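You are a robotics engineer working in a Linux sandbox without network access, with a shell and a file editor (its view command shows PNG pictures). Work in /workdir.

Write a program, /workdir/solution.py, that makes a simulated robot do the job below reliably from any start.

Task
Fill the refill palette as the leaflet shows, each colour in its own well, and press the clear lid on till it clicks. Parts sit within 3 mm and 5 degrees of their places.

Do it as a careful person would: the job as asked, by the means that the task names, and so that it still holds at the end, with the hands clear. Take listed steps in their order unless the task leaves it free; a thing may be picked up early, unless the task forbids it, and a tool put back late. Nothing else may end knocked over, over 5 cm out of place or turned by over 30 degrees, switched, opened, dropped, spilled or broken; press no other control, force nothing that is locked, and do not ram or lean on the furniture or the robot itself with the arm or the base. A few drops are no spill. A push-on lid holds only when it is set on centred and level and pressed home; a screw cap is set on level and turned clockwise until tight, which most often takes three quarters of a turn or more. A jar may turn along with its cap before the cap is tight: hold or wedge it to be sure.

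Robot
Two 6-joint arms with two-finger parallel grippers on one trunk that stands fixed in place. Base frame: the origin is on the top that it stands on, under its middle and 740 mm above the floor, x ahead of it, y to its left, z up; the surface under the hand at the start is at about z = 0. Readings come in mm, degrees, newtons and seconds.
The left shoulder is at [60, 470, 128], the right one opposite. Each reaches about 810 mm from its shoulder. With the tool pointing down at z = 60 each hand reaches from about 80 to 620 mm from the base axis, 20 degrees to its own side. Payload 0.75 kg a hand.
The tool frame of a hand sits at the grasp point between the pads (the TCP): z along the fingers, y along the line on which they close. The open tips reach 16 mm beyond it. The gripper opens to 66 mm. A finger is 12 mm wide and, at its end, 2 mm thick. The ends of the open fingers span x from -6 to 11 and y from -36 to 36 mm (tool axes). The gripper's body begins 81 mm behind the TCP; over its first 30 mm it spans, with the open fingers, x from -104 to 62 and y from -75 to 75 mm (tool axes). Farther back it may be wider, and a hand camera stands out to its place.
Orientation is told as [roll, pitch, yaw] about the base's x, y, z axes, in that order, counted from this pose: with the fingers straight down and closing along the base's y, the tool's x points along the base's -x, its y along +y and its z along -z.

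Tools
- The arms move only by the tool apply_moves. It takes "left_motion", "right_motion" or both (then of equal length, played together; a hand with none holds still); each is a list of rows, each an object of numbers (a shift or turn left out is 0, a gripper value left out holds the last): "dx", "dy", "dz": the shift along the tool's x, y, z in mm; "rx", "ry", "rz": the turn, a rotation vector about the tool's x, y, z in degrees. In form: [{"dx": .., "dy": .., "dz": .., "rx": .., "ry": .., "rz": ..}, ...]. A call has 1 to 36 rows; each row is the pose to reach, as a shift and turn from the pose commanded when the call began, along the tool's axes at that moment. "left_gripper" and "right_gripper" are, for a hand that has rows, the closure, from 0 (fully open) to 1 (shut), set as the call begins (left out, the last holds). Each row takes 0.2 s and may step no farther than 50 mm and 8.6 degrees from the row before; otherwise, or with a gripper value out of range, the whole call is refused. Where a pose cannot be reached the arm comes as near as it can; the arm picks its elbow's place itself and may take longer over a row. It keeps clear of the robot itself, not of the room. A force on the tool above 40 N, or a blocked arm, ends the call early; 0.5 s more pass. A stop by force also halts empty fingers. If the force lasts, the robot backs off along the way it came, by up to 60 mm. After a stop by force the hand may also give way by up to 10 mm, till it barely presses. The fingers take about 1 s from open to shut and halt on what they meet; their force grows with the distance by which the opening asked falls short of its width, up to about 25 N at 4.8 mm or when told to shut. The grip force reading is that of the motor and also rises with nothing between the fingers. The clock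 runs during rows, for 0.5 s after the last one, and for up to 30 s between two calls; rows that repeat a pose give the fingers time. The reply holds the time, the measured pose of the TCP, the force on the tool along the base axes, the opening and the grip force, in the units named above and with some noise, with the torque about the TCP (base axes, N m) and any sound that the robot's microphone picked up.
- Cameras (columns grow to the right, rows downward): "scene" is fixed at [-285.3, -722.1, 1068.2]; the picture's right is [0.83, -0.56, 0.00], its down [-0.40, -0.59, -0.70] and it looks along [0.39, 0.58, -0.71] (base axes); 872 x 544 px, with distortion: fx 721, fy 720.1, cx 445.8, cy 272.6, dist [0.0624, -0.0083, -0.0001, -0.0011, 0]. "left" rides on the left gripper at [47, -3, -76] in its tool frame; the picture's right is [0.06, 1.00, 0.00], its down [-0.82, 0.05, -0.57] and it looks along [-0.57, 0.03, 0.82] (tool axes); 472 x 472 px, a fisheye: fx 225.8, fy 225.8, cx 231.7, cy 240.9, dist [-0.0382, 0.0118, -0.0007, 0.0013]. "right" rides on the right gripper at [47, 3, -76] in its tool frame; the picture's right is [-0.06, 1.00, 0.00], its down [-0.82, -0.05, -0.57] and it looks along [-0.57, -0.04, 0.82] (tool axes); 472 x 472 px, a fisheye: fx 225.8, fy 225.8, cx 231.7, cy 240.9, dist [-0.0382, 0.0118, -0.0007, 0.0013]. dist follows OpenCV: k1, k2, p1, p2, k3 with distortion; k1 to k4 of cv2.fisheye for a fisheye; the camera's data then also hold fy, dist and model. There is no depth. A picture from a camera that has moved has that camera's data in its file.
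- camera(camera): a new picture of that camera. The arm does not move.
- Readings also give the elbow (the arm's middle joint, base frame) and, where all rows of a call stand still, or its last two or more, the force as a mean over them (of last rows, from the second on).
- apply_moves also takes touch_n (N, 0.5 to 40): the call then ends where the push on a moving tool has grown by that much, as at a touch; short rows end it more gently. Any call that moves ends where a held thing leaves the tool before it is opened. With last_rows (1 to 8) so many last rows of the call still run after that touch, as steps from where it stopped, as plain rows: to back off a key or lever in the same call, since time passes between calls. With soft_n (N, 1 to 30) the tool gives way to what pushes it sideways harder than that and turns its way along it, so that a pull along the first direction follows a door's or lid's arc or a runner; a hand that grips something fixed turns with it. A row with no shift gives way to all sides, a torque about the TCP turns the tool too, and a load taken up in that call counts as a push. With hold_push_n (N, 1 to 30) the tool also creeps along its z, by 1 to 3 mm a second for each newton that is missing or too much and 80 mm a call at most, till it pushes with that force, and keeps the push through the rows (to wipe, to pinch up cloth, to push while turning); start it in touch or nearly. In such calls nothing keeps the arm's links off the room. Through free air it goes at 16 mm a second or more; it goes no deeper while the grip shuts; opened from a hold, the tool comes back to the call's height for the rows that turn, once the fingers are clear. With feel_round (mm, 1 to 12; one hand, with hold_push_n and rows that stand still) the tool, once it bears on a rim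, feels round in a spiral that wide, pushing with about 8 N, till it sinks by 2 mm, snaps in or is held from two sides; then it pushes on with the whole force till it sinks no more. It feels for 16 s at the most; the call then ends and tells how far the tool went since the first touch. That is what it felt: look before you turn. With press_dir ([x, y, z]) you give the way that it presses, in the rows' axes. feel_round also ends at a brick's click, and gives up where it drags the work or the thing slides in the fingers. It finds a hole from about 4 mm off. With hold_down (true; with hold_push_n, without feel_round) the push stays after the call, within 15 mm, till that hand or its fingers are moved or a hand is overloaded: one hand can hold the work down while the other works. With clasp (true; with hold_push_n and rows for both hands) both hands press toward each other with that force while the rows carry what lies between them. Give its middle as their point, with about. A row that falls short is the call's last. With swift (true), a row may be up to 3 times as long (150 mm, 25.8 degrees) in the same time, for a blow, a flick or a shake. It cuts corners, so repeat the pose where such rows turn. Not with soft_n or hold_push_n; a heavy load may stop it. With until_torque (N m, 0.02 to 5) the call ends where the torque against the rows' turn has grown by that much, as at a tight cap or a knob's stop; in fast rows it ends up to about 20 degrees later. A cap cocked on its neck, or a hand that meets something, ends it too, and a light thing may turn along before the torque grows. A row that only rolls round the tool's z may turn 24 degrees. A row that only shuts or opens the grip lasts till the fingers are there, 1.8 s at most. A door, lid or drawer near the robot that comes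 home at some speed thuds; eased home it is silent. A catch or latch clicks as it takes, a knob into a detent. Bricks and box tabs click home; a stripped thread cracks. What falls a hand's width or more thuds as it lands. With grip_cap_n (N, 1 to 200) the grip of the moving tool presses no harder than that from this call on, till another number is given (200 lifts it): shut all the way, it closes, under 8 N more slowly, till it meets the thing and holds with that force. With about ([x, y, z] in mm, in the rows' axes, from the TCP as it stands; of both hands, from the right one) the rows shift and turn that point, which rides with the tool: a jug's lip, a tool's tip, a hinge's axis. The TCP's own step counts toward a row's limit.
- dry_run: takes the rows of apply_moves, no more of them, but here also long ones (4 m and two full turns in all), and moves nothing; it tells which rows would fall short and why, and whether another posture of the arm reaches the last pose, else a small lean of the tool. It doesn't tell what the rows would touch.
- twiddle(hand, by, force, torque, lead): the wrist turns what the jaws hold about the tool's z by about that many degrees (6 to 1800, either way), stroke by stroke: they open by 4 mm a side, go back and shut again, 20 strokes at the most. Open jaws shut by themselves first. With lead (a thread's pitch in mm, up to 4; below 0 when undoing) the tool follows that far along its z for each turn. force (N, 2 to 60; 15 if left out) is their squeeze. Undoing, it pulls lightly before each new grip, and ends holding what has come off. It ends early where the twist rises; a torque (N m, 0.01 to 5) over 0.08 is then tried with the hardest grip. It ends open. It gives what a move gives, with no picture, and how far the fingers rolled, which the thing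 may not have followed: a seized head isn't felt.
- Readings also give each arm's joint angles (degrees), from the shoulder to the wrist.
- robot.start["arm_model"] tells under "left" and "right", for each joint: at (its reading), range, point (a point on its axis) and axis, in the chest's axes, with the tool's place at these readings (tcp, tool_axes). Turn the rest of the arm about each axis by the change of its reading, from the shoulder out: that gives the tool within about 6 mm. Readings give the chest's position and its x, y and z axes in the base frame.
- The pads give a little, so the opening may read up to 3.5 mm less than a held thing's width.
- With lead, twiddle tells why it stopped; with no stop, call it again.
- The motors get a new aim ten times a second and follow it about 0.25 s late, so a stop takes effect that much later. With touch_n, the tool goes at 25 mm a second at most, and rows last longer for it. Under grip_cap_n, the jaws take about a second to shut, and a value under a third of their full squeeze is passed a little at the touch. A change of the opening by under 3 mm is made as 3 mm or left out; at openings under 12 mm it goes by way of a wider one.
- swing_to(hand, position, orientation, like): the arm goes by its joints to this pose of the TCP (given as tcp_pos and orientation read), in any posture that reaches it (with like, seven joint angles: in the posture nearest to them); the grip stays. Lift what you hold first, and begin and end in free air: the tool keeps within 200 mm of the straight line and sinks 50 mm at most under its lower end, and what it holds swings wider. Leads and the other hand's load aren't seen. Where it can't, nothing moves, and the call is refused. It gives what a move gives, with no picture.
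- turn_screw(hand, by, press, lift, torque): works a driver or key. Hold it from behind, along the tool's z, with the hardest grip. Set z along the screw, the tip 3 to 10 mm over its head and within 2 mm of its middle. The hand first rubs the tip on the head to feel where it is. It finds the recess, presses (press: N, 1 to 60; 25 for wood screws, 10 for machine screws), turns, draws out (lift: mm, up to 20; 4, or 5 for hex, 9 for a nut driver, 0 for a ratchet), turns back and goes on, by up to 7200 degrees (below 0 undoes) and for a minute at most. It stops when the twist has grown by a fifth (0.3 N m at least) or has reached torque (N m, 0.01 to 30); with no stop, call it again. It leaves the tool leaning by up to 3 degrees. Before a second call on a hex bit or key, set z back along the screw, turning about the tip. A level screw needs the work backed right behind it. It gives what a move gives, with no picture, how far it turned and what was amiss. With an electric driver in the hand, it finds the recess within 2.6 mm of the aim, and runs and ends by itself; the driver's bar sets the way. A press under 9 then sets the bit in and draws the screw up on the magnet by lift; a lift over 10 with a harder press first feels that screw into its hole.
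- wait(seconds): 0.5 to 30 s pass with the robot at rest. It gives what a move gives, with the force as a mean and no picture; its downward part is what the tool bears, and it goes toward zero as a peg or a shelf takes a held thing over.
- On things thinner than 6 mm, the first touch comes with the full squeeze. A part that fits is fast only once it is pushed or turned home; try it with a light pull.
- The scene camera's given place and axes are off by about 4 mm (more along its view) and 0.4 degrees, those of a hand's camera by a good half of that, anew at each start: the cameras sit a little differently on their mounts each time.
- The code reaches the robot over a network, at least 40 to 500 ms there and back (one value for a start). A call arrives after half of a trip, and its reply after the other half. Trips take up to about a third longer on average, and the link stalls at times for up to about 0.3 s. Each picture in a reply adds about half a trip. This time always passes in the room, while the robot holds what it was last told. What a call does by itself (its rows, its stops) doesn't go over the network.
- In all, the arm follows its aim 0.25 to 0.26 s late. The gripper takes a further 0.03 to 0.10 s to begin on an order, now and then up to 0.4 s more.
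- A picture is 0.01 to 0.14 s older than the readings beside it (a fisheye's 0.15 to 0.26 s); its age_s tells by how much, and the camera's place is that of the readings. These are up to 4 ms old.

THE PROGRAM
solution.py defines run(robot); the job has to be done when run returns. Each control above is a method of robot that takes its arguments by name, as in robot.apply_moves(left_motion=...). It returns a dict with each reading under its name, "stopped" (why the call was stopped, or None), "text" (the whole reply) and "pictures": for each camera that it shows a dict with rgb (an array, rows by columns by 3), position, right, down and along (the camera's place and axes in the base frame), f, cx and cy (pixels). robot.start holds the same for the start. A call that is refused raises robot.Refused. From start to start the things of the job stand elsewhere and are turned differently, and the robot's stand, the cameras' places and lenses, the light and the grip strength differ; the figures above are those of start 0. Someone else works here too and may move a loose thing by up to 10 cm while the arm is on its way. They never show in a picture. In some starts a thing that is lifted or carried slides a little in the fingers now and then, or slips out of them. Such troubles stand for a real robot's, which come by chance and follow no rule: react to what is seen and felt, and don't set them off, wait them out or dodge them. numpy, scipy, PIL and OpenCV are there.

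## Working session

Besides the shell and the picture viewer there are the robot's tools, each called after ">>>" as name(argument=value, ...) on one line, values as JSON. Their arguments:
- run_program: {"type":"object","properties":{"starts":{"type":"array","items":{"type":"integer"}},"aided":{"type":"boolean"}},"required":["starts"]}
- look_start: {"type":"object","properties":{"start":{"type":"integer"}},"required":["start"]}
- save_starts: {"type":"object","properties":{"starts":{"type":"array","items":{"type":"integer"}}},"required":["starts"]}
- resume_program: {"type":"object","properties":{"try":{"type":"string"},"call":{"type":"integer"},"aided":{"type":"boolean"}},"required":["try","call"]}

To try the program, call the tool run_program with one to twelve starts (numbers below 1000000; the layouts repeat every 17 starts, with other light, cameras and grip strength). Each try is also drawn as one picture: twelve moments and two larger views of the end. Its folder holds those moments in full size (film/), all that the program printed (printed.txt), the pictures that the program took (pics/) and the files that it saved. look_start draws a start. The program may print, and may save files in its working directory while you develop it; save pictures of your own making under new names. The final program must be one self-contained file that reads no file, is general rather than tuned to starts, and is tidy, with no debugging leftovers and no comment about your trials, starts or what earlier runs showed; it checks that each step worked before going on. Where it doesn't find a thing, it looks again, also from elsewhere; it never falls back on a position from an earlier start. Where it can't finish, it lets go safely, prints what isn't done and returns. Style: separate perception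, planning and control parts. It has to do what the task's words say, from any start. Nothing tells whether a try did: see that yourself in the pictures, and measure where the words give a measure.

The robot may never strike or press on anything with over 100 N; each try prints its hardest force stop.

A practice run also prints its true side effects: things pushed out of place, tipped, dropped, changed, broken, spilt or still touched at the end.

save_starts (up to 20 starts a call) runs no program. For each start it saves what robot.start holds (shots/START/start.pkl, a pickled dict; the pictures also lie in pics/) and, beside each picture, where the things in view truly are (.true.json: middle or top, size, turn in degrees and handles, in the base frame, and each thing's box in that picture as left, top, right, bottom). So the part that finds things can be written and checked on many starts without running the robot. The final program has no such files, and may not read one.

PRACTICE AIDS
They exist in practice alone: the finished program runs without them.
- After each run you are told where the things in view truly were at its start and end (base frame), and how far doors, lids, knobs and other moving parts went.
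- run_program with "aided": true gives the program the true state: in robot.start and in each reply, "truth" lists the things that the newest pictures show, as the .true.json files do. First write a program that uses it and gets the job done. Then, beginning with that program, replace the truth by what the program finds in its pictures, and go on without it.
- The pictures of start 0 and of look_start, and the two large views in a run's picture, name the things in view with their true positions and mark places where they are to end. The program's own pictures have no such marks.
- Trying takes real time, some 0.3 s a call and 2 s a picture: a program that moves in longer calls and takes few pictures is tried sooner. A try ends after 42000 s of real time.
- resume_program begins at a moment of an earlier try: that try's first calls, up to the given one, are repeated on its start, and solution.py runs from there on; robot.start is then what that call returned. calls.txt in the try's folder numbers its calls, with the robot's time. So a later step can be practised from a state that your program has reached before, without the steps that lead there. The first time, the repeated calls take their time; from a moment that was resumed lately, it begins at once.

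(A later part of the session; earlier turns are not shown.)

>>> run_program(starts=[204,205,206,207,208,209,210,211,212,213,214,215], aided=false)

```text
start 204: the program ran to its end; ended at 600 s after 352 calls; force stops 0; side effects: none; picture: runs/026_start204/film.png
truly, at the start (base frame, mm): refill palette middle [299.0, -2.0, 7.0], turned -6.0 degrees; cream eyeshadow refill middle [134.0, 176.0, 6.0], turned 171.0 degrees; gold eyeshadow refill middle [283.0, 213.0, 10.0], turned -90.0 degrees; brown eyeshadow refill middle [283.0, 357.0, 10.0], turned -90.0 degrees; teal eyeshadow refill middle [117.0, 225.0, 6.0], turned 18.0 degrees; purple eyeshadow refill middle [229.0, 357.0, 10.0], turned -90.0 degrees; black eyeshadow refill middle [283.0, 309.0, 10.0], turned -90.0 degrees; pink blusher refill middle [342.0, 245.0, 10.0], turned -86.0 degrees; orange blusher refill middle [342.0, 325.0, 10.0], turned -95.0 degrees; double-ended brush middle [93.0, -104.0, 6.0], turned 38.0 degrees; mini lip gloss middle [214.0, -268.0, 10.0], turned -84.0 degrees; clear palette lid middle [314.0, -208.0, 28.0], turned -89.0 degrees; palette leaflet middle [515.0, 60.0, 133.0], turned -90.0 degrees; refill tray middle [285.0, 285.0, 7.0], turned -90.0 degrees; green eyeshadow refill middle [229.0, 309.0, 10.0], turned -90.0 degrees; lid tray middle [284.0, -208.0, 13.0], turned -89.0 degrees
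truly, at the end (base frame, mm): refill palette middle [273.0, 90.0, 7.0], turned -6.0 degrees; cream eyeshadow refill middle [213.0, 134.0, 14.0], turned 25.0 degrees; gold eyeshadow refill middle [252.0, 129.0, 14.0], turned -96.0 degrees; brown eyeshadow refill middle [292.0, 125.0, 14.0], turned -119.0 degrees; teal eyeshadow refill middle [208.0, 91.0, 14.0], turned 130.0 degrees; purple eyeshadow refill middle [248.0, 86.0, 14.0], turned -177.0 degrees; black eyeshadow refill middle [287.0, 82.0, 14.0], turned 59.0 degrees; pink blusher refill middle [336.0, 119.0, 14.0], turned -6.0 degrees; orange blusher refill middle [331.0, 77.0, 14.0], turned -6.0 degrees; double-ended brush middle [236.0, 51.0, 16.0], turned 174.0 degrees; mini lip gloss middle [320.0, 41.0, 16.0], turned -6.0 degrees; clear palette lid middle [273.0, 90.0, 27.0], turned 174.0 degrees; blue plug middle [350.0, -536.0, 5.0], turned -90.0 degrees; lit mirror middle [475.0, -542.0, 105.0], turned -90.0 degrees; blue lead middle [246.0, -570.0, 2.0]; blue plug middle [349.0, -604.0, 5.0], turned -90.0 degrees
The palette is filled and its lid is on.
calls 353 pics 100 real 792 cpu 59

start 205: the program ran to its end; ended at 586 s after 347 calls; force stops 0; side effects: none; picture: runs/026_start205/film.png
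truly, at the start (base frame, mm): refill palette middle [252.0, 33.0, 7.0], turned -76.0 degrees; cream eyeshadow refill middle [66.0, 191.0, 6.0], turned 16.0 degrees; gold eyeshadow refill middle [283.0, 217.0, 10.0], turned -94.0 degrees; brown eyeshadow refill middle [292.0, 361.0, 10.0], turned -94.0 degrees; teal eyeshadow refill middle [83.0, 315.0, 6.0], turned -10.0 degrees; purple eyeshadow refill middle [239.0, 364.0, 10.0], turned -94.0 degrees; black eyeshadow refill middle [289.0, 313.0, 10.0], turned -94.0 degrees; pink blusher refill middle [344.0, 245.0, 10.0], turned -90.0 degrees; orange blusher refill middle [349.0, 325.0, 10.0], turned -99.0 degrees; double-ended brush middle [121.0, -162.0, 6.0], turned 6.0 degrees; mini lip gloss middle [208.0, -226.0, 10.0], turned -3.0 degrees; clear palette lid middle [310.0, -210.0, 28.0], turned -90.0 degrees; palette leaflet middle [520.0, 62.0, 133.0], turned -88.0 degrees; lid tray middle [280.0, -210.0, 13.0], turned -90.0 degrees; green eyeshadow refill middle [235.0, 317.0, 10.0], turned -94.0 degrees; refill tray middle [290.0, 289.0, 7.0], turned -94.0 degrees
truly, at the end (base frame, mm): refill palette middle [251.0, 34.0, 7.0], turned -75.0 degrees; cream eyeshadow refill middle [269.0, 106.0, 14.0], turned 161.0 degrees; gold eyeshadow refill middle [279.0, 67.0, 14.0], turned -90.0 degrees; brown eyeshadow refill middle [289.0, 29.0, 14.0], turned -150.0 degrees; teal eyeshadow refill middle [228.0, 95.0, 14.0], turned -148.0 degrees; purple eyeshadow refill middle [238.0, 56.0, 14.0], turned -10.0 degrees; black eyeshadow refill middle [248.0, 18.0, 14.0], turned 112.0 degrees; pink blusher refill middle [300.0, -14.0, 14.0], turned -75.0 degrees; orange blusher refill middle [258.0, -25.0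, 14.0], turned -75.0 degrees; double-ended brush middle [200.0, 53.0, 16.0], turned 104.0 degrees; mini lip gloss middle [221.0, -28.0, 16.0], turned -76.0 degrees; clear palette lid middle [251.0, 34.0, 27.0], turned -75.0 degrees; blue plug middle [351.0, -536.0, 5.0], turned -90.0 degrees; lit mirror middle [475.0, -542.0, 105.0], turned -90.0 degrees; blue plug middle [349.0, -604.0, 5.0], turned -90.0 degrees; blue lead middle [246.0, -570.0, 2.0]
The palette is filled and its lid is on.
calls 348 pics 94 real 778 cpu 41

start 206: the program ran to its end; ended at 551 s after 342 calls; force stops 0; side effects: none; picture: runs/026_start206/film.png
truly, at the start (base frame, mm): refill palette middle [256.0, 63.0, 7.0], turned -152.0 degrees; cream eyeshadow refill middle [141.0, 303.0, 6.0], turned -16.0 degrees; gold eyeshadow refill middle [283.0, 213.0, 10.0], turned -90.0 degrees; brown eyeshadow refill middle [283.0, 357.0, 10.0], turned -90.0 degrees; teal eyeshadow refill middle [71.0, 199.0, 6.0], turned 121.0 degrees; purple eyeshadow refill middle [229.0, 357.0, 10.0], turned -90.0 degrees; black eyeshadow refill middle [283.0, 309.0, 10.0], turned -90.0 degrees; pink blusher refill middle [342.0, 245.0, 10.0], turned -86.0 degrees; orange blusher refill middle [342.0, 325.0, 10.0], turned -95.0 degrees; double-ended brush middle [102.0, -70.0, 6.0], turned -16.0 degrees; mini lip gloss middle [215.0, -149.0, 10.0], turned -82.0 degrees; clear palette lid middle [310.0, -210.0, 28.0], turned -90.0 degrees; palette leaflet middle [514.0, 115.0, 133.0], turned -89.0 degrees; green eyeshadow refill middle [229.0, 309.0, 10.0], turned -90.0 degrees; refill tray middle [285.0, 285.0, 7.0], turned -90.0 degrees; blue eyeshadow refill middle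 [283.0, 261.0, 10.0], turned -90.0 degrees
truly, at the end (base frame, mm): refill palette middle [256.0, 63.0, 7.0], turned -152.0 degrees; cream eyeshadow refill middle [329.0, 63.0, 14.0], turned 52.0 degrees; gold eyeshadow refill middle [294.0, 44.0, 14.0], turned -82.0 degrees; brown eyeshadow refill middle [260.0, 25.0, 14.0], turned -142.0 degrees; teal eyeshadow refill middle [309.0, 100.0, 14.0], turned -125.0 degrees; purple eyeshadow refill middle [274.0, 81.0, 14.0], turned -62.0 degrees; black eyeshadow refill middle [239.0, 62.0, 14.0], turned 98.0 degrees; pink blusher refill middle [221.0, 4.0, 14.0], turned 29.0 degrees; orange blusher refill middle [200.0, 42.0, 14.0], turned -151.0 degrees; double-ended brush middle [263.0, 118.0, 16.0], turned 28.0 degrees; mini lip gloss middle [189.0, 77.0, 16.0], turned -152.0 degrees; clear palette lid middle [256.0, 63.0, 27.0], turned 28.0 degrees; blue plug middle [350.0, -536.0, 5.0], turned -90.0 degrees; lit mirror middle [475.0, -542.0, 105.0], turned -90.0 degrees; blue lead middle [246.0, -570.0, 2.0]; blue plug middle [349.0, -604.0, 5.0], turned -90.0 degrees
The palette is filled and its lid is on.
calls 343 pics 87 real 736 cpu 43

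start 207: the program ran to its end; ended at 575 s after 345 calls; force stops 0; side effects: none; picture: runs/026_start207/film.png
truly, at the start (base frame, mm): refill palette middle [301.0, 34.0, 7.0], turned 78.0 degrees; cream eyeshadow refill middle [134.0, 180.0, 6.0], turned 66.0 degrees; gold eyeshadow refill middle [283.0, 213.0, 10.0], turned -90.0 degrees; brown eyeshadow refill middle [283.0, 357.0, 10.0], turned -90.0 degrees; teal eyeshadow refill middle [98.0, 256.0, 6.0], turned -58.0 degrees; purple eyeshadow refill middle [229.0, 357.0, 10.0], turned -90.0 degrees; black eyeshadow refill middle [283.0, 309.0, 10.0], turned -90.0 degrees; pink blusher refill middle [342.0, 245.0, 10.0], turned -86.0 degrees; orange blusher refill middle [342.0, 325.0, 10.0], turned -95.0 degrees; double-ended brush middle [89.0, -180.0, 6.0], turned -115.0 degrees; mini lip gloss middle [138.0, -270.0, 6.0], turned 167.0 degrees; clear palette lid middle [315.0, -236.0, 28.0], turned -88.0 degrees; blue eyeshadow refill middle [283.0, 261.0, 10.0], turned -90.0 degrees; refill tray middle [285.0, 285.0, 7.0], turned -90.0 degrees; green eyeshadow refill middle [229.0, 309.0, 10.0], turned -90.0 degrees; palette leaflet middle [515.0, 60.0, 133.0], turned -90.0 degrees
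truly, at the end (base frame, mm): refill palette middle [301.0, 35.0, 7.0], turned 78.0 degrees; cream eyeshadow refill middle [252.0, -21.0, 14.0], turned 25.0 degrees; gold eyeshadow refill middle [261.0, 18.0, 14.0], turned -114.0 degrees; brown eyeshadow refill middle [269.0, 57.0, 14.0], turned -153.0 degrees; teal eyeshadow refill middle [294.0, -31.0, 14.0], turned 19.0 degrees; purple eyeshadow refill middle [303.0, 9.0, 14.0], turned -112.0 degrees; black eyeshadow refill middle [311.0, 47.0, 14.0], turned 28.0 degrees; pink blusher refill middle [279.0, 100.0, 14.0], turned -12.0 degrees; orange blusher refill middle [321.0, 91.0, 14.0], turned -102.0 degrees; double-ended brush middle [338.0, -4.0, 16.0], turned 78.0 degrees; mini lip gloss middle [355.0, 76.0, 16.0], turned -102.0 degrees; clear palette lid middle [301.0, 35.0, 27.0], turned -102.0 degrees; blue plug middle [351.0, -536.0, 5.0], turned -90.0 degrees; lit mirror middle [475.0, -542.0, 105.0], turned -90.0 degrees; blue plug middle [349.0, -604.0, 5.0], turned -90.0 degrees; blue lead middle [246.0, -570.0, 2.0]
The palette is filled and its lid is on.
calls 346 pics 86 real 735 cpu 39

start 208: the program ran to its end; ended at 509 s after 326 calls; force stops 0; side effects: none; picture: runs/026_start208/film.png
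truly, at the start (base frame, mm): refill palette middle [246.0, 44.0, 7.0], turned -72.0 degrees; cream eyeshadow refill middle [62.0, 234.0, 6.0], turned 43.0 degrees; gold eyeshadow refill middle [283.0, 213.0, 10.0], turned -90.0 degrees; brown eyeshadow refill middle [283.0, 357.0, 10.0], turned -90.0 degrees; teal eyeshadow refill middle [144.0, 201.0, 6.0], turned -66.0 degrees; purple eyeshadow refill middle [229.0, 357.0, 10.0], turned -90.0 degrees; black eyeshadow refill middle [283.0, 309.0, 10.0], turned -90.0 degrees; pink blusher refill middle [342.0, 245.0, 10.0], turned -86.0 degrees; orange blusher refill middle [342.0, 325.0, 10.0], turned -95.0 degrees; double-ended brush middle [92.0, -181.0, 6.0], turned -97.0 degrees; mini lip gloss middle [215.0, -270.0, 10.0], turned -84.0 degrees; clear palette lid middle [316.0, -210.0, 28.0], turned -89.0 degrees; palette leaflet middle [519.0, 71.0, 133.0], turned -92.0 degrees; green eyeshadow refill middle [229.0, 309.0, 10.0], turned -90.0 degrees; blue eyeshadow refill middle [283.0, 261.0, 10.0], turned -90.0 degrees; refill tray middle [285.0, 285.0, 7.0], turned -90.0 degrees
truly, at the end (base frame, mm): refill palette middle [246.0, 44.0, 7.0], turned -72.0 degrees; cream eyeshadow refill middle [260.0, 117.0, 14.0], turned -171.0 degrees; gold eyeshadow refill middle [272.0, 79.0, 14.0], turned -83.0 degrees; brown eyeshadow refill middle [284.0, 41.0, 14.0], turned -145.0 degrees; teal eyeshadow refill middle [220.0, 104.0, 14.0], turned 22.0 degrees; purple eyeshadow refill middle [232.0, 66.0, 14.0], turned 58.0 degrees; black eyeshadow refill middle [244.0, 28.0, 14.0], turned -24.0 degrees; pink blusher refill middle [298.0, -1.0, 14.0], turned -72.0 degrees; orange blusher refill middle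 [257.0, -14.0, 14.0], turned -72.0 degrees; double-ended brush middle [194.0, 61.0, 16.0], turned -72.0 degrees; mini lip gloss middle [219.0, -19.0, 16.0], turned 108.0 degrees; clear palette lid middle [246.0, 44.0, 27.0], turned -72.0 degrees; blue plug middle [351.0, -536.0, 5.0], turned -90.0 degrees; lit mirror middle [475.0, -542.0, 105.0], turned -90.0 degrees; blue lead middle [246.0, -570.0, 2.0]; blue plug middle [349.0, -604.0, 5.0], turned -90.0 degrees
The palette is filled and its lid is on.
calls 327 pics 86 real 706 cpu 38

start 209: the program ran to its end; ended at 602 s after 351 calls; force stops 0; side effects: none; picture: runs/026_start209/film.png
truly, at the start (base frame, mm): refill palette middle [303.0, 16.0, 7.0], turned 10.0 degrees; cream eyeshadow refill middle [83.0, 242.0, 6.0], turned 66.0 degrees; gold eyeshadow refill middle [283.0, 213.0, 10.0], turned -90.0 degrees; brown eyeshadow refill middle [283.0, 357.0, 10.0], turned -90.0 degrees; teal eyeshadow refill middle [98.0, 176.0, 6.0], turned -96.0 degrees; purple eyeshadow refill middle [229.0, 357.0, 10.0], turned -90.0 degrees; black eyeshadow refill middle [283.0, 309.0, 10.0], turned -90.0 degrees; pink blusher refill middle [342.0, 245.0, 10.0], turned -86.0 degrees; orange blusher refill middle [342.0, 325.0, 10.0], turned -95.0 degrees; double-ended brush middle [97.0, -115.0, 6.0], turned -58.0 degrees; mini lip gloss middle [121.0, -207.0, 6.0], turned 62.0 degrees; clear palette lid middle [310.0, -210.0, 28.0], turned -90.0 degrees; lit mirror middle [475.0, -542.0, 105.0], turned -90.0 degrees; blue plug middle [350.0, -536.0, 5.0], turned -90.0 degrees; purple pyjama top middle [528.0, -353.0, 44.0], its own corners (two of the hem, then the upper outer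 ends) [[622.0, -345.0, 4.0], [518.0, -371.0, 2.0], [609.0, -224.0, 12.0], [597.0, -412.0, 1.0]], the middle of its top edge [418.0, -321.0, 4.0], 12% lying open; blue plug middle [349.0, -604.0, 5.0], turned -90.0 degrees
truly, at the end (base frame, mm): refill palette middle [302.0, 17.0, 7.0], turned 10.0 degrees; cream eyeshadow refill middle [232.0, 41.0, 14.0], turned -44.0 degrees; gold eyeshadow refill middle [272.0, 48.0, 14.0], turned -120.0 degrees; brown eyeshadow refill middle [311.0, 55.0, 14.0], turned -119.0 degrees; teal eyeshadow refill middle [239.0, -1.0, 14.0], turned 34.0 degrees; purple eyeshadow refill middle [279.0, 6.0, 14.0], turned -179.0 degrees; black eyeshadow refill middle [318.0, 13.0, 14.0], turned 39.0 degrees; pink blusher refill middle [354.0, 63.0, 14.0], turned 100.0 degrees; orange blusher refill middle [361.0, 21.0, 14.0], turned -80.0 degrees; double-ended brush middle [279.0, -31.0, 16.0], turned -170.0 degrees; mini lip gloss middle [361.0, -17.0, 16.0], turned -170.0 degrees; clear palette lid middle [302.0, 17.0, 27.0], turned -170.0 degrees; blue plug middle [350.0, -536.0, 5.0], turned -90.0 degrees; lit mirror middle [475.0, -542.0, 105.0], turned -90.0 degrees; blue plug middle [349.0, -604.0, 5.0], turned -90.0 degrees; blue lead middle [246.0, -570.0, 2.0]
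The palette is filled and its lid is on.
calls 352 pics 89 real 802 cpu 45

start 210: the program ran to its end; ended at 498 s after 330 calls; force stops 0; side effects: none; picture: runs/026_start210/film.png
truly, at the start (base frame, mm): refill palette middle [294.0, 65.0, 7.0], turned -93.0 degrees; cream eyeshadow refill middle [69.0, 333.0, 6.0], turned -91.0 degrees; gold eyeshadow refill middle [283.0, 213.0, 10.0], turned -90.0 degrees; brown eyeshadow refill middle [283.0, 357.0, 10.0], turned -90.0 degrees; teal eyeshadow refill middle [145.0, 240.0, 6.0], turned 171.0 degrees; purple eyeshadow refill middle [229.0, 357.0, 10.0], turned -90.0 degrees; black eyeshadow refill middle [283.0, 309.0, 10.0], turned -90.0 degrees; pink blusher refill middle [342.0, 245.0, 10.0], turned -86.0 degrees; orange blusher refill middle [342.0, 325.0, 10.0], turned -95.0 degrees; double-ended brush middle [117.0, -79.0, 6.0], turned 30.0 degrees; mini lip gloss middle [190.0, -265.0, 10.0], turned 97.0 degrees; clear palette lid middle [310.0, -218.0, 28.0], turned -87.0 degrees; lit mirror middle [475.0, -542.0, 105.0], turned -90.0 degrees; blue plug middle [350.0, -536.0, 5.0], turned -90.0 degrees; purple pyjama top middle [528.0, -353.0, 44.0], its own corners (two of the hem, then the upper outer ends) [[622.0, -345.0, 4.0], [518.0, -371.0, 2.0], [609.0, -224.0, 12.0], [597.0, -412.0, 1.0]], the middle of its top edge [418.0, -321.0, 4.0], 12% lying open; blue plug middle [349.0, -604.0, 5.0], turned -90.0 degrees
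truly, at the end (base frame, mm): refill palette middle [294.0, 66.0, 7.0], turned -93.0 degrees; cream eyeshadow refill middle [333.0, 129.0, 14.0], turned 36.0 degrees; gold eyeshadow refill middle [331.0, 89.0, 14.0], turned -123.0 degrees; brown eyeshadow refill middle [328.0, 49.0, 14.0], turned -104.0 degrees; teal eyeshadow refill middle [290.0, 131.0, 14.0], turned -83.0 degrees; purple eyeshadow refill middle [288.0, 91.0, 14.0], turned -3.0 degrees; black eyeshadow refill middle [286.0, 52.0, 14.0], turned 56.0 degrees; pink blusher refill middle [326.0, 5.0, 14.0], turned -3.0 degrees; orange blusher refill middle [283.0, 8.0, 14.0], turned -93.0 degrees; double-ended brush middle [251.0, 101.0, 16.0], turned 87.0 degrees; mini lip gloss middle [247.0, 17.0, 16.0], turned -93.0 degrees; clear palette lid middle [294.0, 66.0, 27.0], turned -93.0 degrees; blue plug middle [350.0, -536.0, 5.0], turned -90.0 degrees; lit mirror middle [475.0, -542.0, 105.0], turned -90.0 degrees; blue lead middle [246.0, -570.0, 2.0]; blue plug middle [349.0, -604.0, 5.0], turned -90.0 degrees
The palette is filled and its lid is on.
calls 331 pics 90 real 674 cpu 39

start 211: the program ran to its end; ended at 787 s after 416 calls; force stops 0; side effects: none; picture: runs/026_start211/film.png
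truly, at the start (base frame, mm): refill palette middle [252.0, 48.0, 7.0], turned -109.0 degrees; cream eyeshadow refill middle [111.0, 329.0, 6.0], turned -127.0 degrees; gold eyeshadow refill middle [289.0, 214.0, 10.0], turned -89.0 degrees; brown eyeshadow refill middle [285.0, 358.0, 10.0], turned -89.0 degrees; teal eyeshadow refill middle [138.0, 224.0, 6.0], turned 41.0 degrees; purple eyeshadow refill middle [232.0, 357.0, 10.0], turned -89.0 degrees; black eyeshadow refill middle [287.0, 310.0, 10.0], turned -89.0 degrees; pink blusher refill middle [347.0, 247.0, 10.0], turned -85.0 degrees; orange blusher refill middle [345.0, 327.0, 10.0], turned -94.0 degrees; double-ended brush middle [208.0, -168.0, 10.0], turned -90.0 degrees; mini lip gloss middle [82.0, -193.0, 6.0], turned -166.0 degrees; clear palette lid middle [310.0, -210.0, 28.0], turned -90.0 degrees; lit mirror middle [475.0, -542.0, 105.0], turned -90.0 degrees; blue plug middle [350.0, -536.0, 5.0], turned -90.0 degrees; purple pyjama top middle [528.0, -353.0, 44.0], its own corners (two of the hem, then the upper outer ends) [[622.0, -345.0, 4.0], [518.0, -371.0, 2.0], [609.0, -224.0, 12.0], [597.0, -412.0, 1.0]], the middle of its top edge [418.0, -321.0, 4.0], 12% lying open; blue plug middle [349.0, -604.0, 5.0], turned -90.0 degrees
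truly, at the end (base frame, mm): refill palette middle [251.0, 48.0, 7.0], turned -109.0 degrees; cream eyeshadow refill middle [307.0, 98.0, 14.0], turned -15.0 degrees; gold eyeshadow refill middle [293.0, 61.0, 14.0], turned -98.0 degrees; brown eyeshadow refill middle [281.0, 23.0, 14.0], turned -160.0 degrees; teal eyeshadow refill middle [265.0, 112.0, 14.0], turned 134.0 degrees; purple eyeshadow refill middle [253.0, 75.0, 14.0], turned -19.0 degrees; black eyeshadow refill middle [240.0, 36.0, 14.0], turned 42.0 degrees; pink blusher refill middle [267.0, -19.0, 14.0], turned 71.0 degrees; orange blusher refill middle [226.0, -5.0, 14.0], turned -109.0 degrees; double-ended brush middle [220.0, 92.0, 16.0], turned -109.0 degrees; mini lip gloss middle [194.0, 14.0, 16.0], turned -109.0 degrees; clear palette lid middle [251.0, 48.0, 27.0], turned -109.0 degrees; blue plug middle [350.0, -536.0, 5.0], turned -90.0 degrees; lit mirror middle [475.0, -542.0, 105.0], turned -90.0 degrees; blue plug middle [349.0, -604.0, 5.0], turned -90.0 degrees; blue lead middle [246.0, -570.0, 2.0]
Setback with the lip gloss: it doesn't go in.
The palette is filled and its lid is on.
calls 417 pics 107 real 1019 cpu 42

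start 212: the program ran to its end; ended at 500 s after 324 calls; force stops 0; side effects: none; picture: runs/026_start212/film.png
truly, at the start (base frame, mm): refill palette middle [287.0, 23.0, 7.0], turned -87.0 degrees; cream eyeshadow refill middle [99.0, 304.0, 6.0], turned 121.0 degrees; gold eyeshadow refill middle [283.0, 213.0, 10.0], turned -90.0 degrees; brown eyeshadow refill middle [283.0, 357.0, 10.0], turned -90.0 degrees; teal eyeshadow refill middle [87.0, 203.0, 6.0], turned 135.0 degrees; purple eyeshadow refill middle [229.0, 357.0, 10.0], turned -90.0 degrees; black eyeshadow refill middle [283.0, 309.0, 10.0], turned -90.0 degrees; pink blusher refill middle [342.0, 245.0, 10.0], turned -86.0 degrees; orange blusher refill middle [342.0, 325.0, 10.0], turned -95.0 degrees; double-ended brush middle [102.0, -183.0, 6.0], turned 116.0 degrees; mini lip gloss middle [182.0, -66.0, 6.0], turned -83.0 degrees; clear palette lid middle [315.0, -220.0, 28.0], turned -88.0 degrees; palette leaflet middle [515.0, 60.0, 133.0], turned -90.0 degrees; lid tray middle [285.0, -221.0, 13.0], turned -88.0 degrees; blue eyeshadow refill middle [283.0, 261.0, 10.0], turned -90.0 degrees; refill tray middle [285.0, 285.0, 7.0], turned -90.0 degrees
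truly, at the end (base frame, mm): refill palette middle [287.0, 23.0, 7.0], turned -87.0 degrees; cream eyeshadow refill middle [319.0, 89.0, 14.0], turned -106.0 degrees; gold eyeshadow refill middle [321.0, 50.0, 14.0], turned -98.0 degrees; brown eyeshadow refill middle [323.0, 10.0, 14.0], turned -158.0 degrees; teal eyeshadow refill middle [276.0, 88.0, 14.0], turned -151.0 degrees; purple eyeshadow refill middle [279.0, 48.0, 14.0], turned -16.0 degrees; black eyeshadow refill middle [280.0, 8.0, 14.0], turned 103.0 degrees; pink blusher refill middle [325.0, -34.0, 14.0], turned -87.0 degrees; orange blusher refill middle [282.0, -36.0, 14.0], turned -87.0 degrees; double-ended brush middle [242.0, 52.0, 16.0], turned -87.0 degrees; mini lip gloss middle [245.0, -30.0, 16.0], turned 92.0 degrees; clear palette lid middle [287.0, 23.0, 27.0], turned -87.0 degrees; blue plug middle [350.0, -536.0, 5.0], turned -90.0 degrees; lit mirror middle [475.0, -542.0, 105.0], turned -90.0 degrees; blue plug middle [349.0, -604.0, 5.0], turned -90.0 degrees; blue lead middle [246.0, -570.0, 2.0]
The palette is filled and its lid is on.
calls 325 pics 86 real 669 cpu 38

start 213: the program ran to its end; ended at 523 s after 311 calls; force stops 0; side effects: none; picture: runs/026_start213/film.png
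truly, at the start (base frame, mm): refill palette middle [322.0, 46.0, 7.0], turned -94.0 degrees; cream eyeshadow refill middle [106.0, 183.0, 6.0], turned -63.0 degrees; gold eyeshadow refill middle [287.0, 211.0, 10.0], turned -93.0 degrees; brown eyeshadow refill middle [296.0, 355.0, 10.0], turned -93.0 degrees; teal eyeshadow refill middle [133.0, 270.0, 6.0], turned 167.0 degrees; purple eyeshadow refill middle [242.0, 358.0, 10.0], turned -93.0 degrees; black eyeshadow refill middle [293.0, 307.0, 10.0], turned -93.0 degrees; pink blusher refill middle [348.0, 240.0, 10.0], turned -89.0 degrees; orange blusher refill middle [353.0, 320.0, 10.0], turned -98.0 degrees; double-ended brush middle [102.0, -152.0, 6.0], turned 143.0 degrees; mini lip gloss middle [208.0, -268.0, 10.0], turned -85.0 degrees; clear palette lid middle [310.0, -210.0, 28.0], turned -90.0 degrees; lit mirror middle [475.0, -542.0, 105.0], turned -90.0 degrees; blue plug middle [350.0, -536.0, 5.0], turned -90.0 degrees; purple pyjama top middle [528.0, -353.0, 44.0], its own corners (two of the hem, then the upper outer ends) [[622.0, -345.0, 4.0], [518.0, -371.0, 2.0], [609.0, -224.0, 12.0], [597.0, -412.0, 1.0]], the middle of its top edge [418.0, -321.0, 4.0], 12% lying open; blue plug middle [349.0, -604.0, 5.0], turned -90.0 degrees
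truly, at the end (base frame, mm): refill palette middle [321.0, 47.0, 7.0], turned -94.0 degrees; cream eyeshadow refill middle [361.0, 109.0, 14.0], turned 64.0 degrees; gold eyeshadow refill middle [359.0, 70.0, 14.0], turned -87.0 degrees; brown eyeshadow refill middle [356.0, 30.0, 14.0], turned -167.0 degrees; teal eyeshadow refill middle [318.0, 112.0, 14.0], turned -48.0 degrees; purple eyeshadow refill middle [316.0, 72.0, 14.0], turned -67.0 degrees; black eyeshadow refill middle [313.0, 32.0, 14.0], turned 54.0 degrees; pink blusher refill middle [353.0, -14.0, 14.0], turned -94.0 degrees; orange blusher refill middle [310.0, -11.0, 14.0], turned -94.0 degrees; double-ended brush middle [280.0, 81.0, 16.0], turned -94.0 degrees; mini lip gloss middle [274.0, -2.0, 16.0], turned 86.0 degrees; clear palette lid middle [321.0, 47.0, 27.0], turned -94.0 degrees; blue plug middle [350.0, -536.0, 5.0], turned -90.0 degrees; lit mirror middle [475.0, -542.0, 105.0], turned -90.0 degrees; blue lead middle [246.0, -570.0, 2.0]; blue plug middle [349.0, -604.0, 5.0], turned -90.0 degrees
The palette is filled and its lid is on.
calls 312 pics 87 real 686 cpu 39

start 214: the program ran to its end; ended at 551 s after 332 calls; force stops 0; side effects: none; picture: runs/026_start214/film.png
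truly, at the start (base frame, mm): refill palette middle [246.0, 46.0, 7.0], turned -33.0 degrees; cream eyeshadow refill middle [80.0, 254.0, 6.0], turned -121.0 degrees; gold eyeshadow refill middle [283.0, 213.0, 10.0], turned -90.0 degrees; brown eyeshadow refill middle [283.0, 357.0, 10.0], turned -90.0 degrees; teal eyeshadow refill middle [86.0, 205.0, 6.0], turned 96.0 degrees; purple eyeshadow refill middle [229.0, 357.0, 10.0], turned -90.0 degrees; black eyeshadow refill middle [283.0, 309.0, 10.0], turned -90.0 degrees; pink blusher refill middle [342.0, 245.0, 10.0], turned -86.0 degrees; orange blusher refill middle [342.0, 325.0, 10.0], turned -95.0 degrees; double-ended brush middle [65.0, -97.0, 6.0], turned -55.0 degrees; mini lip gloss middle [218.0, -262.0, 10.0], turned -84.0 degrees; clear palette lid middle [320.0, -203.0, 28.0], turned -89.0 degrees; lit mirror middle [475.0, -542.0, 105.0], turned -90.0 degrees; blue plug middle [350.0, -536.0, 5.0], turned -90.0 degrees; purple pyjama top middle [528.0, -353.0, 44.0], its own corners (two of the hem, then the upper outer ends) [[622.0, -345.0, 4.0], [518.0, -371.0, 2.0], [609.0, -224.0, 12.0], [597.0, -412.0, 1.0]], the middle of its top edge [418.0, -321.0, 4.0], 12% lying open; blue plug middle [349.0, -604.0, 5.0], turned -90.0 degrees
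truly, at the end (base frame, mm): refill palette middle [245.0, 45.0, 7.0], turned -33.0 degrees; cream eyeshadow refill middle [210.0, 111.0, 14.0], turned 106.0 degrees; gold eyeshadow refill middle [244.0, 89.0, 14.0], turned 159.0 degrees; brown eyeshadow refill middle [278.0, 67.0, 14.0], turned -104.0 degrees; teal eyeshadow refill middle [187.0, 74.0, 14.0], turned -158.0 degrees; purple eyeshadow refill middle [221.0, 53.0, 14.0], turned 58.0 degrees; black eyeshadow refill middle [254.0, 31.0, 14.0], turned 18.0 degrees; pink blusher refill middle [315.0, 43.0, 14.0], turned -33.0 degrees; orange blusher refill middle [291.0, 8.0, 14.0], turned -123.0 degrees; double-ended brush middle [196.0, 25.0, 16.0], turned 148.0 degrees; mini lip gloss middle [265.0, -20.0, 16.0], turned 147.0 degrees; clear palette lid middle [245.0, 45.0, 27.0], turned -33.0 degrees; blue plug middle [350.0, -536.0, 5.0], turned -90.0 degrees; lit mirror middle [475.0, -542.0, 105.0], turned -90.0 degrees; blue lead middle [246.0, -570.0, 2.0]; blue plug middle [349.0, -604.0, 5.0], turned -90.0 degrees
The palette is filled and its lid is on.
calls 333 pics 86 real 732 cpu 38

start 215: the program ran to its end; ended at 537 s after 372 calls; force stops 0; side effects: none; picture: runs/026_start215/film.png
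truly, at the start (base frame, mm): refill palette middle [279.0, 51.0, 7.0], turned 78.0 degrees; cream eyeshadow refill middle [63.0, 256.0, 6.0], turned -71.0 degrees; gold eyeshadow refill middle [283.0, 213.0, 10.0], turned -90.0 degrees; brown eyeshadow refill middle [283.0, 357.0, 10.0], turned -90.0 degrees; teal eyeshadow refill middle [107.0, 145.0, 6.0], turned 14.0 degrees; purple eyeshadow refill middle [229.0, 357.0, 10.0], turned -90.0 degrees; black eyeshadow refill middle [283.0, 309.0, 10.0], turned -90.0 degrees; pink blusher refill middle [342.0, 245.0, 10.0], turned -86.0 degrees; orange blusher refill middle [342.0, 325.0, 10.0], turned -95.0 degrees; double-ended brush middle [105.0, -86.0, 6.0], turned 79.0 degrees; mini lip gloss middle [110.0, -204.0, 6.0], turned 104.0 degrees; clear palette lid middle [310.0, -210.0, 28.0], turned -90.0 degrees; lit mirror middle [475.0, -542.0, 105.0], turned -90.0 degrees; blue plug middle [350.0, -536.0, 5.0], turned -90.0 degrees; purple pyjama top middle [528.0, -353.0, 44.0], its own corners (two of the hem, then the upper outer ends) [[622.0, -345.0, 4.0], [518.0, -371.0, 2.0], [609.0, -224.0, 12.0], [597.0, -412.0, 1.0]], the middle of its top edge [418.0, -321.0, 4.0], 12% lying open; blue plug middle [349.0, -604.0, 5.0], turned -90.0 degrees
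truly, at the end (base frame, mm): refill palette middle [279.0, 51.0, 7.0], turned 78.0 degrees; cream eyeshadow refill middle [230.0, -4.0, 14.0], turned -93.0 degrees; gold eyeshadow refill middle [239.0, 34.0, 14.0], turned -93.0 degrees; brown eyeshadow refill middle [247.0, 74.0, 14.0], turned -157.0 degrees; teal eyeshadow refill middle [272.0, -14.0, 14.0], turned 111.0 degrees; purple eyeshadow refill middle [280.0, 25.0, 14.0], turned -128.0 degrees; black eyeshadow refill middle [289.0, 64.0, 14.0], turned 88.0 degrees; pink blusher refill middle [257.0, 117.0, 14.0], turned -102.0 degrees; orange blusher refill middle [299.0, 107.0, 14.0], turned -103.0 degrees; double-ended brush middle [315.0, 12.0, 16.0], turned -102.0 degrees; mini lip gloss middle [333.0, 92.0, 16.0], turned 77.0 degrees; clear palette lid middle [279.0, 51.0, 27.0], turned -102.0 degrees; blue plug middle [350.0, -536.0, 5.0], turned -90.0 degrees; lit mirror middle [475.0, -542.0, 105.0], turned -90.0 degrees; blue plug middle [349.0, -604.0, 5.0], turned -90.0 degrees; blue lead middle [246.0, -570.0, 2.0]
Setback with the cream eyeshadow: the left arm stopped: stopped in row 15 (left hand): the held thing left the tool; the commanded pose is now the measured one.
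The palette is filled and its lid is on.
calls 373 pics 93 real 743 cpu 43
```

```bash
cd /workdir && python3 dev/sm.py 026_start211 -q | cut -c1-160 | tail -12; python3 dev/sm.py 026_start215 20 75 | cut -c1-180
```

```text
 208     0 check_seated off [ 0.09 -0.19  0.  ] yaw -0.0
 208     0 put_in_place {'part': 'orange blusher'}
 239     0 check_seated off [-0.38 -0.37  0.  ] yaw -0.2
 239     0 put_in_place {'part': 'brush'}
 273     0 check_seated off [-0.29 -0.06  0.  ] yaw -0.7
 273     0 put_in_place {'part': 'lip gloss'}
 357     0 recover {}
 364   692 put_in_place {'part': 'lip gloss'}
 391     0 check_seated off [-0.45  0.09  0.  ] yaw -0.1
 393     0 put_in_place {'part': 'clear lid'}
 412   776 press click True (250.9 44.9 49.6 y-19.0 t0.1) calls 3
 414   780 recover {}
  24     0 calibrate left off [-1.41 -0.06 -0.31  3.08  0.52 -1.85] lift 1.0 n 4 pal (280.9 50.5 0.0 y77.7 t0.0)
  24     0 put_in_place {'part': 'cream eyeshadow'}
  28     0 crossing (64.2 254.7 -1.0 y-80.0 t0.1)
  30    79 settle calls 1
  31    81 sink left -0.3 at [ 63.75 254.48   5.69] calls 1
  34    84 pick_up cream eyeshadow left held (3.6 0.0 23.1 y-0.0 t0.0) op 24.6 calls 10
  35    89 recover {}
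  38    92 put_in_place {'part': 'cream eyeshadow'}
  44     0 crossing (197.4 37.0 0.5 y160.0 t0.1)
  46   105 settle calls 1
  47   106 sink left -0.6 at [197.28  37.16   5.56] calls 1
  50   110 pick_up cream eyeshadow left held (3.4 -0.0 22.8 y-0.0 t0.0) op 24.6 calls 12
  55   118 settle calls 2
  57   119 settle calls 1
  57   119 line_up (233.4 -5.3 7.5 y-142.3 t0.2) held (3.6 0.0 24.5 y-0.0 t0.0) calls 7
  58   120 sink left 1.1 at [232.97  -4.94  11.06] calls 1
  60   122 sink left -0.3 at [232.47  -4.99   6.66] calls 2
  65     0 crossing (-64.8 36.3 7.5 y140.2 t0.0)
  65     0 check_seated off [0.18 0.34 0.  ] yaw -39.8
  65     0 put_in_place {'part': 'gold eyeshadow'}
  69     0 crossing (284.5 212.7 3.4 y-140.0 t0.0)
  71   136 settle calls 1
  72   138 sink left -0.5 at [284.84 213.28   9.31] calls 1
  75   142 pick_up gold eyeshadow left held (2.3 -0.0 22.9 y-0.0 t0.0) op 24.3 calls 10
```

```bash
cd /workdir && python3 dev/sm.py 026_start211 255 400 | cut -c1-180
```

```text
 255   514 settle calls 3
 265   529 settle calls 9
 265   529 line_up (219.8 89.6 9.6 y70.7 t0.1) held (3.4 -0.0 21.9 y0.1 t15.0) calls 16
 266   531 sink left 0.9 at [219.48  89.08  10.98] calls 1
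 268   534 sink left 1.6 at [220.23  89.43  10.66] calls 2
 273     0 crossing (-31.3 -44.1 9.5 y179.3 t0.1)
 273     0 check_seated off [-0.29 -0.06  0.  ] yaw -0.7
 273     0 put_in_place {'part': 'lip gloss'}
 277     0 crossing (79.3 -195.7 -0.5 y13.4 t0.0)
 279   558 settle calls 1
 280   560 sink left -0.6 at [  78.81 -194.9     4.88] calls 1
 283   565 pick_up lip gloss right held (2.6 0.0 22.3 y-0.0 t0.0) op 10.7 calls 10
 289   577 settle calls 3
 290     0 settle calls 0
 290     0 line_up (192.1 10.6 9.4 y70.8 t0.0) held (2.6 0.0 22.5 y-0.0 t0.0) calls 7
 293   582 sink left 3.0 at [192.3   10.97  12.88] calls 3
 304   600 settle calls 7
 305     0 settle calls 0
 305     0 line_up (192.2 10.8 9.1 y70.8 t0.1) held (2.9 0.0 22.0 y-0.0 t0.0) calls 11
 310   609 sink left 2.4 at [192.15  10.37  12.6 ] calls 5
 316   618 settle calls 2
 317     0 settle calls 0
 317     0 line_up (192.2 10.0 9.6 y70.8 t0.0) held (3.2 0.0 20.9 y-0.0 t0.0) calls 6
 320   623 sink left 2.9 at [191.87   9.19  12.95] calls 3
 332   642 settle calls 8
 333     0 settle calls 0
 333     0 line_up (191.6 11.4 9.5 y70.9 t0.1) held (3.4 0.0 20.4 y-0.0 t0.0) calls 12
 336   648 sink left 4.0 at [191.98  11.55  14.02] calls 3
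 342   656 settle calls 2
 343     0 settle calls 0
 343     0 line_up (191.2 10.1 9.4 y70.9 t0.1) held (3.2 0.0 20.8 y-0.0 t0.0) calls 6
 346   662 sink left 3.2 at [191.7    9.24  13.15] calls 3
 352   671 settle calls 2
 353     0 settle calls 0
 353     0 line_up (192.9 10.7 9.8 y70.9 t0.1) held (3.4 0.0 20.4 y-0.0 t0.0) calls 6
 356   677 sink left 3.8 at [192.44  10.44  14.13] calls 3
 357     0 recover {}
 362   689 sink left 2.1 at [  79.12 -198.49    1.11] calls 3
 364   692 put_in_place {'part': 'lip gloss'}
 368     0 crossing (79.3 -197.9 0.7 y12.8 t0.0)
 369   701 settle calls 0
 370   702 sink left -0.8 at [  79.1  -199.58    4.87] calls 1
 373   708 pick_up lip gloss right held (2.5 0.0 22.1 y-0.0 t0.0) op 10.7 calls 9
 379   719 settle calls 3
 380     0 settle calls 0
 380     0 line_up (191.9 10.5 9.6 y70.9 t0.1) held (2.5 0.0 22.1 y-0.0 t0.0) calls 7
 384   726 sink left 1.1 at [192.15   9.98  11.23] calls 4
 386   730 sink left 1.8 at [192.34  10.1   10.95] calls 2
 391     0 crossing (51.5 -43.9 9.7 y179.9 t0.1)
 391     0 check_seated off [-0.45  0.09  0.  ] yaw -0.1
 393     0 put_in_place {'part': 'clear lid'}
 398   751 settle calls 0
 399   752 sink left 0.3 at [ 304.57 -213.58   34.16] calls 1
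```

```bash
cd /workdir && python3 dev/tr.py 026_start211 284-321 | cut -c1-170; python3 dev/tr.py 026_start211 374-392 | cut -c1-170; head -30 dev/zm.py; head -20 dev/ov.py
```

```text
284 pt [193.98  11.66  35.72] yaw 71.0 lean [-0.2 -0.2] dq [74.06 34.04 73.31  1.93 71.76  3.82] F [0.1, 1.3, -1.2]  15 
285 cam
286 pt [191.51   9.6   20.15] yaw 70.8 lean [-0.1  0.2] dq [ 0.02  0.48  2.29  0.46 -2.81  0.06] F [-0.4, -1.7, -0.2]  4 
287 pt [193.3   12.73  20.4 ] yaw 70.8 lean [ 0.7 -0.4] dq [ 0.06 -0.   -0.05 -0.39 -0.82  0.17] F [0.5, -0.1, -0.7]  3 
288 pt [193.17  13.18  20.07] yaw 70.9 lean [ 0.8 -0.3] dq [-0.01  0.02  0.03  0.1  -0.15 -0.16] F [0.6, 1.3, -0.2]  3 
289 pt [192.56  12.14  19.28] yaw 70.9 lean [ 0.7 -0.3] dq [ 0.03 -0.1   0.33  0.01 -0.14  0.02] F [-0.2, -3.0, -0.4]  3 
290 cam
291 pt [192.33  11.    13.47] yaw 71.0 lean [ 0.  -0.1] dq [ 0.01  0.73 -0.11 -0.04  0.09 -0.07] F [-0.8, -2.7, 1.5]  3 
292 pt [192.31  10.92  13.19] yaw 71.0 lean [-0.2 -0.1] dq [-0.01  0.16 -0.22  0.01  0.26 -0.  ] F [-0.8, -2.2, 1.9]  3 
293 pt [192.31  10.98  13.11] yaw 71.0 lean [-0.3 -0. ] dq [-0.    0.09 -0.15  0.01  0.15  0.  ] F [-0.9, -4.3, 2.6]  3 
294 cam
295 pt [193.52  11.93  36.74] yaw 70.7 lean [ 0.2 -0.1] dq [-0.11 -1.75 -1.68  0.02  2.92  0.18] F [-0.1, 0.1, -0.6]  4 
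296 cam
297 pt [191.77  11.92  19.49] yaw 71.1 lean [-0.1 -0.1] dq [ 0.21  1.29  1.2  -0.05 -2.18 -0.14] F [0.9, -0.4, -2.1]  4 
298 pt [192.38  14.78  19.78] yaw 70.9 lean [ 0.8 -0.3] dq [ 0.   -0.14  0.19  0.03 -0.96  0.16] F [1.2, 5.4, -0.7]  3 
299 pt [192.6   15.    20.95] yaw 70.7 lean [ 1.1 -0.4] dq [-0.01 -0.26  0.23 -0.03 -0.27  0.2 ] F [0.3, -1.3, -1.1]  3 
300 pt [193.3   12.42  20.86] yaw 70.3 lean [0.7 0. ] dq [-0.31 -0.09  0.17  0.36  0.39 -0.02] F [0.4, -1.6, -1.1]  3 
301 pt [192.07  14.09  19.58] yaw 70.8 lean [ 0.8 -0.3] dq [ 0.32  0.21 -0.12 -0.33 -0.27 -0.06] F [-0.4, 0.6, -0.3]  3 
302 pt [191.67  13.75  19.49] yaw 70.8 lean [ 0.7 -0.3] dq [ 0.03 -0.    0.02  0.01  0.08  0.03] F [0.7, 0.2, -1.4]  3 
303 pt [191.65  13.32  19.4 ] yaw 70.5 lean [ 0.6 -0.3] dq [-0.01 -0.01  0.03 -0.    0.07  0.29] F [-0.2, 0.6, -0.7]  3 
304 pt [192.64  12.19  18.38] yaw 70.6 lean [ 0.6 -0. ] dq [-0.24 -0.02  0.24  0.24 -0.12 -0.43] F [-0.1, -1.5, 0.1]  3 
305 cam
306 pt [192.2   11.11  12.48] yaw 70.6 lean [-0.2  0.2] dq [ 0.03  0.81 -0.24 -0.04  0.23  0.05] F [-0.5, 0.7, 1.5]  3 
307 pt [192.1   11.07  13.39] yaw 70.6 lean [-0.3  0.2] dq [ 0.01 -0.   -0.18  0.    0.28  0.02] F [-1.3, -2.2, 0.4]  3 
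308 pt [192.27  11.    11.82] yaw 70.6 lean [-0.5  0.3] dq [-0.03  0.26 -0.15  0.02  0.08 -0.03] F [-0.2, -3.2, -0.7]  3 
309 pt [192.26  10.96  11.83] yaw 70.6 lean [-0.6  0.3] dq [-0.    0.07 -0.12  0.01  0.15 -0.  ] F [-1.3, -2.6, 1.2]  3 
310 pt [192.26  10.67  12.35] yaw 70.7 lean [-0.8  0.4] dq [-0.01  0.06 -0.22  0.01  0.36 -0.1 ] F [-0.7, -2.4, -0.1]  3 
311 cam
312 pt [193.23  11.12  35.49] yaw 70.6 lean [-0.1 -0.1] dq [ 0.04 -2.04 -1.07 -0.32  2.32  0.23] F [0.1, -3.1, -0.8]  4 
313 cam
314 pt [191.91  10.63  17.02] yaw 70.6 lean [-0.3 -0. ] dq [ 0.11  1.3   1.43  0.06 -2.44  0.11] F [0.6, 0.9, -0.8]  4 
315 pt [193.62  13.03  17.4 ] yaw 70.5 lean [ 0.6 -0.2] dq [-0.13 -0.25  0.36  0.03 -1.11 -0.08] F [0.7, 2.9, -0.5]  3 
316 pt [192.82  11.39  17.4 ] yaw 70.5 lean [ 0.5 -0.2] dq [ 0.03 -0.27  0.49  0.01 -0.11  0.03] F [-0.3, 0.6, 0.1]  3 
317 cam
318 pt [192.08  10.01  11.7 ] yaw 70.5 lean [-0.2 -0. ] dq [ 0.05  0.73 -0.12 -0.03  0.2   0.08] F [-0.2, -0.7, 2.2]  3 
319 pt [191.97   9.77  11.71] yaw 70.5 lean [-0.3  0. ] dq [ 0.    0.02 -0.04  0.01  0.12  0.  ] F [-1.3, -1.8, -0.6]  3 
320 pt [192.07   9.77  11.61] yaw 70.5 lean [-0.3  0. ] dq [-0.01  0.01 -0.    0.   -0.01 -0.01] F [0.4, -0.2, 1.4]  3 
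321 cam

374 pt [192.41  10.62  34.69] yaw 70.8 lean [-0.2  0.2] dq [74.02 33.87 73.86  2.36 71.45  3.83] F [0.9, 0.8, -0.4]  15 
375 cam
376 pt [192.37  11.26  20.09] yaw 70.7 lean [-0.1  0.1] dq [ 0.06  1.01  1.15 -0.09 -2.26  0.2 ] F [-0.8, 0.4, -0.9]  4 
377 pt [192.43  12.84  20.21] yaw 70.7 lean [ 0.8 -0.4] dq [ 0.16 -0.46  0.78 -0.29 -1.31  0.22] F [1.4, 3.8, 0.5]  3 
378 pt [192.53  12.73  20.27] yaw 70.3 lean [ 0.8 -0. ] dq [-0.19  0.03 -0.06  0.43  0.09  0.05] F [0.0, 0.0, -0.5]  3 
379 pt [192.43  12.29  20.12] yaw 71.0 lean [ 0.7 -0.4] dq [ 0.17 -0.04  0.1  -0.41 -0.01 -0.38] F [-0.4, 0.5, -0.2]  3 
380 cam
381 pt [192.5   11.19  14.19] yaw 71.0 lean [ 0.1 -0.2] dq [-0.02  0.68 -0.   -0.05 -0.07 -0.  ] F [-0.5, -0.2, 0.9]  3 
382 pt [192.39  10.71  13.71] yaw 71.0 lean [-0.1 -0.2] dq [-0.01  0.09 -0.06  0.02  0.17 -0.01] F [-0.7, -3.2, -0.9]  3 
383 pt [191.97  10.24  13.04] yaw 71.0 lean [-0.3 -0.1] dq [ 0.02  0.09 -0.02  0.02  0.13  0.02] F [-1.3, -3.4, -1.6]  3 
384 pt [192.15   9.98  11.26] yaw 71.0 lean [-0.5 -0. ] dq [-0.03  0.24 -0.07  0.02  0.03 -0.04] F [-0.8, -2.1, -0.9]  3 
385 pt [192.24   9.94  11.07] yaw 71.0 lean [-0.6 -0. ] dq [-0.01  0.09 -0.12  0.01  0.13 -0.01] F [-0.7, -1.7, 0.1]  3 
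386 pt [192.34  10.1   10.98] yaw 71.1 lean [-0.7  0. ] dq [-0.01  0.12 -0.19  0.01  0.18 -0.11] F [-1.1, -0.9, 3.0]  3 
387 pt [192.65  11.11  10.75] yaw 71.1 lean [-0.4 -0.1] dq [ 0.   -0.    0.05 -0.02 -0.34  0.  ] F [-0.2, 1.7, 0.1]  3 
388 pt [192.03  10.84  31.16] yaw 71.2 lean [-0.5  0. ] dq [ 0.03 -1.42 -1.6   0.08  3.12 -0.09] F [-1.3, -3.5, -0.9]  4 
389 cam
390 pt [208.32  54.65  58.39] yaw 71.3 lean [-0.   0.2] dq [ -0.55   9.29 -22.01   0.29  12.33  -0.75] F [0.5, 0.8, 0.0]  4 
391 cam
392 pt [256.03  57.34  88.89] yaw 70.0 lean [-0.1  0.1] dq [ -4.53   6.37 -17.71  -0.15  11.38  -3.18] F [-1.2, -3.4, -1.3]  5 

"""zm.py run:call ...: zoom on the tracked part, raw and with each fit."""
import sys;sys.path.insert(0,'/workdir/dev')
from lib import *
ims=[];C={}
opt=dict(a[1:].split('=') for a in sys.argv[1:] if a[0]=='-');z=int(opt.get('z',4));r=int(opt.get('c',42));n=int(opt.get('n',4))
for a in [a for a in sys.argv[1:] if a[0]!='-']:
    run,c=a.split(':');c=int(c)
    if run not in C: C[run]=load(run)
    L,N=C[run];d=[d for i,t,d in N if i==c and t=='look'][0];v=V(L,c,d)
    tp=[d for i,t,d in N if i==c and t=='track_part' and d['fit'] and opt.get('p','') in d['part']];k=kind(tp[0]['part'])
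    ctr=v.project(apply(tp[0]['fit']['pose'],(0,0,k.shape.height))).astype(int)
    raw=cv2.copyMakeBorder(picture(L,c)['rgb'][...,::-1],r,r,r,r,0)[ctr[1]:ctr[1]+2*r,ctr[0]:ctr[0]+2*r]
    im=cv2.resize((np.clip(raw/255.*float(opt.get('g',1.2)),0,1)**.8*255).astype(np.uint8),None,fx=z,fy=z,interpolation=cv2.INTER_CUBIC)
    if 'raw' not in opt:
      for d,col in zip([d for d in tp if d['part']==tp[0]['part']],((0,255,0),(0,0,255),(255,255,0))):
        T=d['fit']['pose'];dots(im,np.vstack([v.project(e.moved(T).points) for e in face_edges(apply(invert(T),v.eye),k,3)]),col,z,ctr-r,r=1)
    cv2.putText(im,a[4:],(5,15),0,.5,(0,255,255),1);ims.append(im)
ims+=[np.zeros_like(ims[0])]*(-len(ims)%n)
cv2.imwrite('/tmp/a.png',np.vstack([np.hstack(ims[i:i+n]) for i in range(0,len(ims),n)]))
"""ov.py run call...: the part fits of these pictures, drawn."""
import sys;sys.path.insert(0,'/workdir/dev')
from lib import *
L,N=load(sys.argv[1]);ims=[]
opt=dict(a[1:].split('=') for a in sys.argv[2:] if a[0]=='-');z=int(opt.get('z',3));crop=int(opt.get('c',75))
for c in [int(a) for a in sys.argv[2:] if a[0]!='-']:
    d=[d for i,t,d in N if i==c and t=='look'][0];v=V(L,c,d)
    tp=[d for i,t,d in N if i==c and t=='track_part'];fp=[d for i,t,d in N if i==c and t=='follow_palette' and d['fit']]
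    if 'pal' in opt and fp:
        T=fp[-1]['fit']['pose'];im=overlay(v,T,palette_edges(apply(invert(T),v.eye),WELLS,[]),z,None)
    elif tp and 'raw' not in opt:
        good=[d for d in tp if d['fit']];d=good[0] if good else tp[0]
        im=part_overlay(v,kind(d['part']),d['fit']['pose'] if d['fit'] else d['guess'],z,crop)
    else: im=cv2.resize(show(v),None,fx=z,fy=z,interpolation=cv2.INTER_CUBIC)
    cv2.putText(im,str(c),(5,20),0,.6,(0,255,255),2);ims.append(im)
n=int(opt.get('n',3));h=max(i.shape[0] for i in ims);w=max(i.shape[1] for i in ims)
ims=[cv2.copyMakeBorder(i,0,h-i.shape[0],0,w-i.shape[1],0) for i in ims];ims+=[np.zeros_like(ims[0])]*(-len(ims)%n)
cv2.imwrite('/tmp/a.png',np.vstack([np.hstack(ims[i:i+n]) for i in range(0,len(ims),n)]))
```

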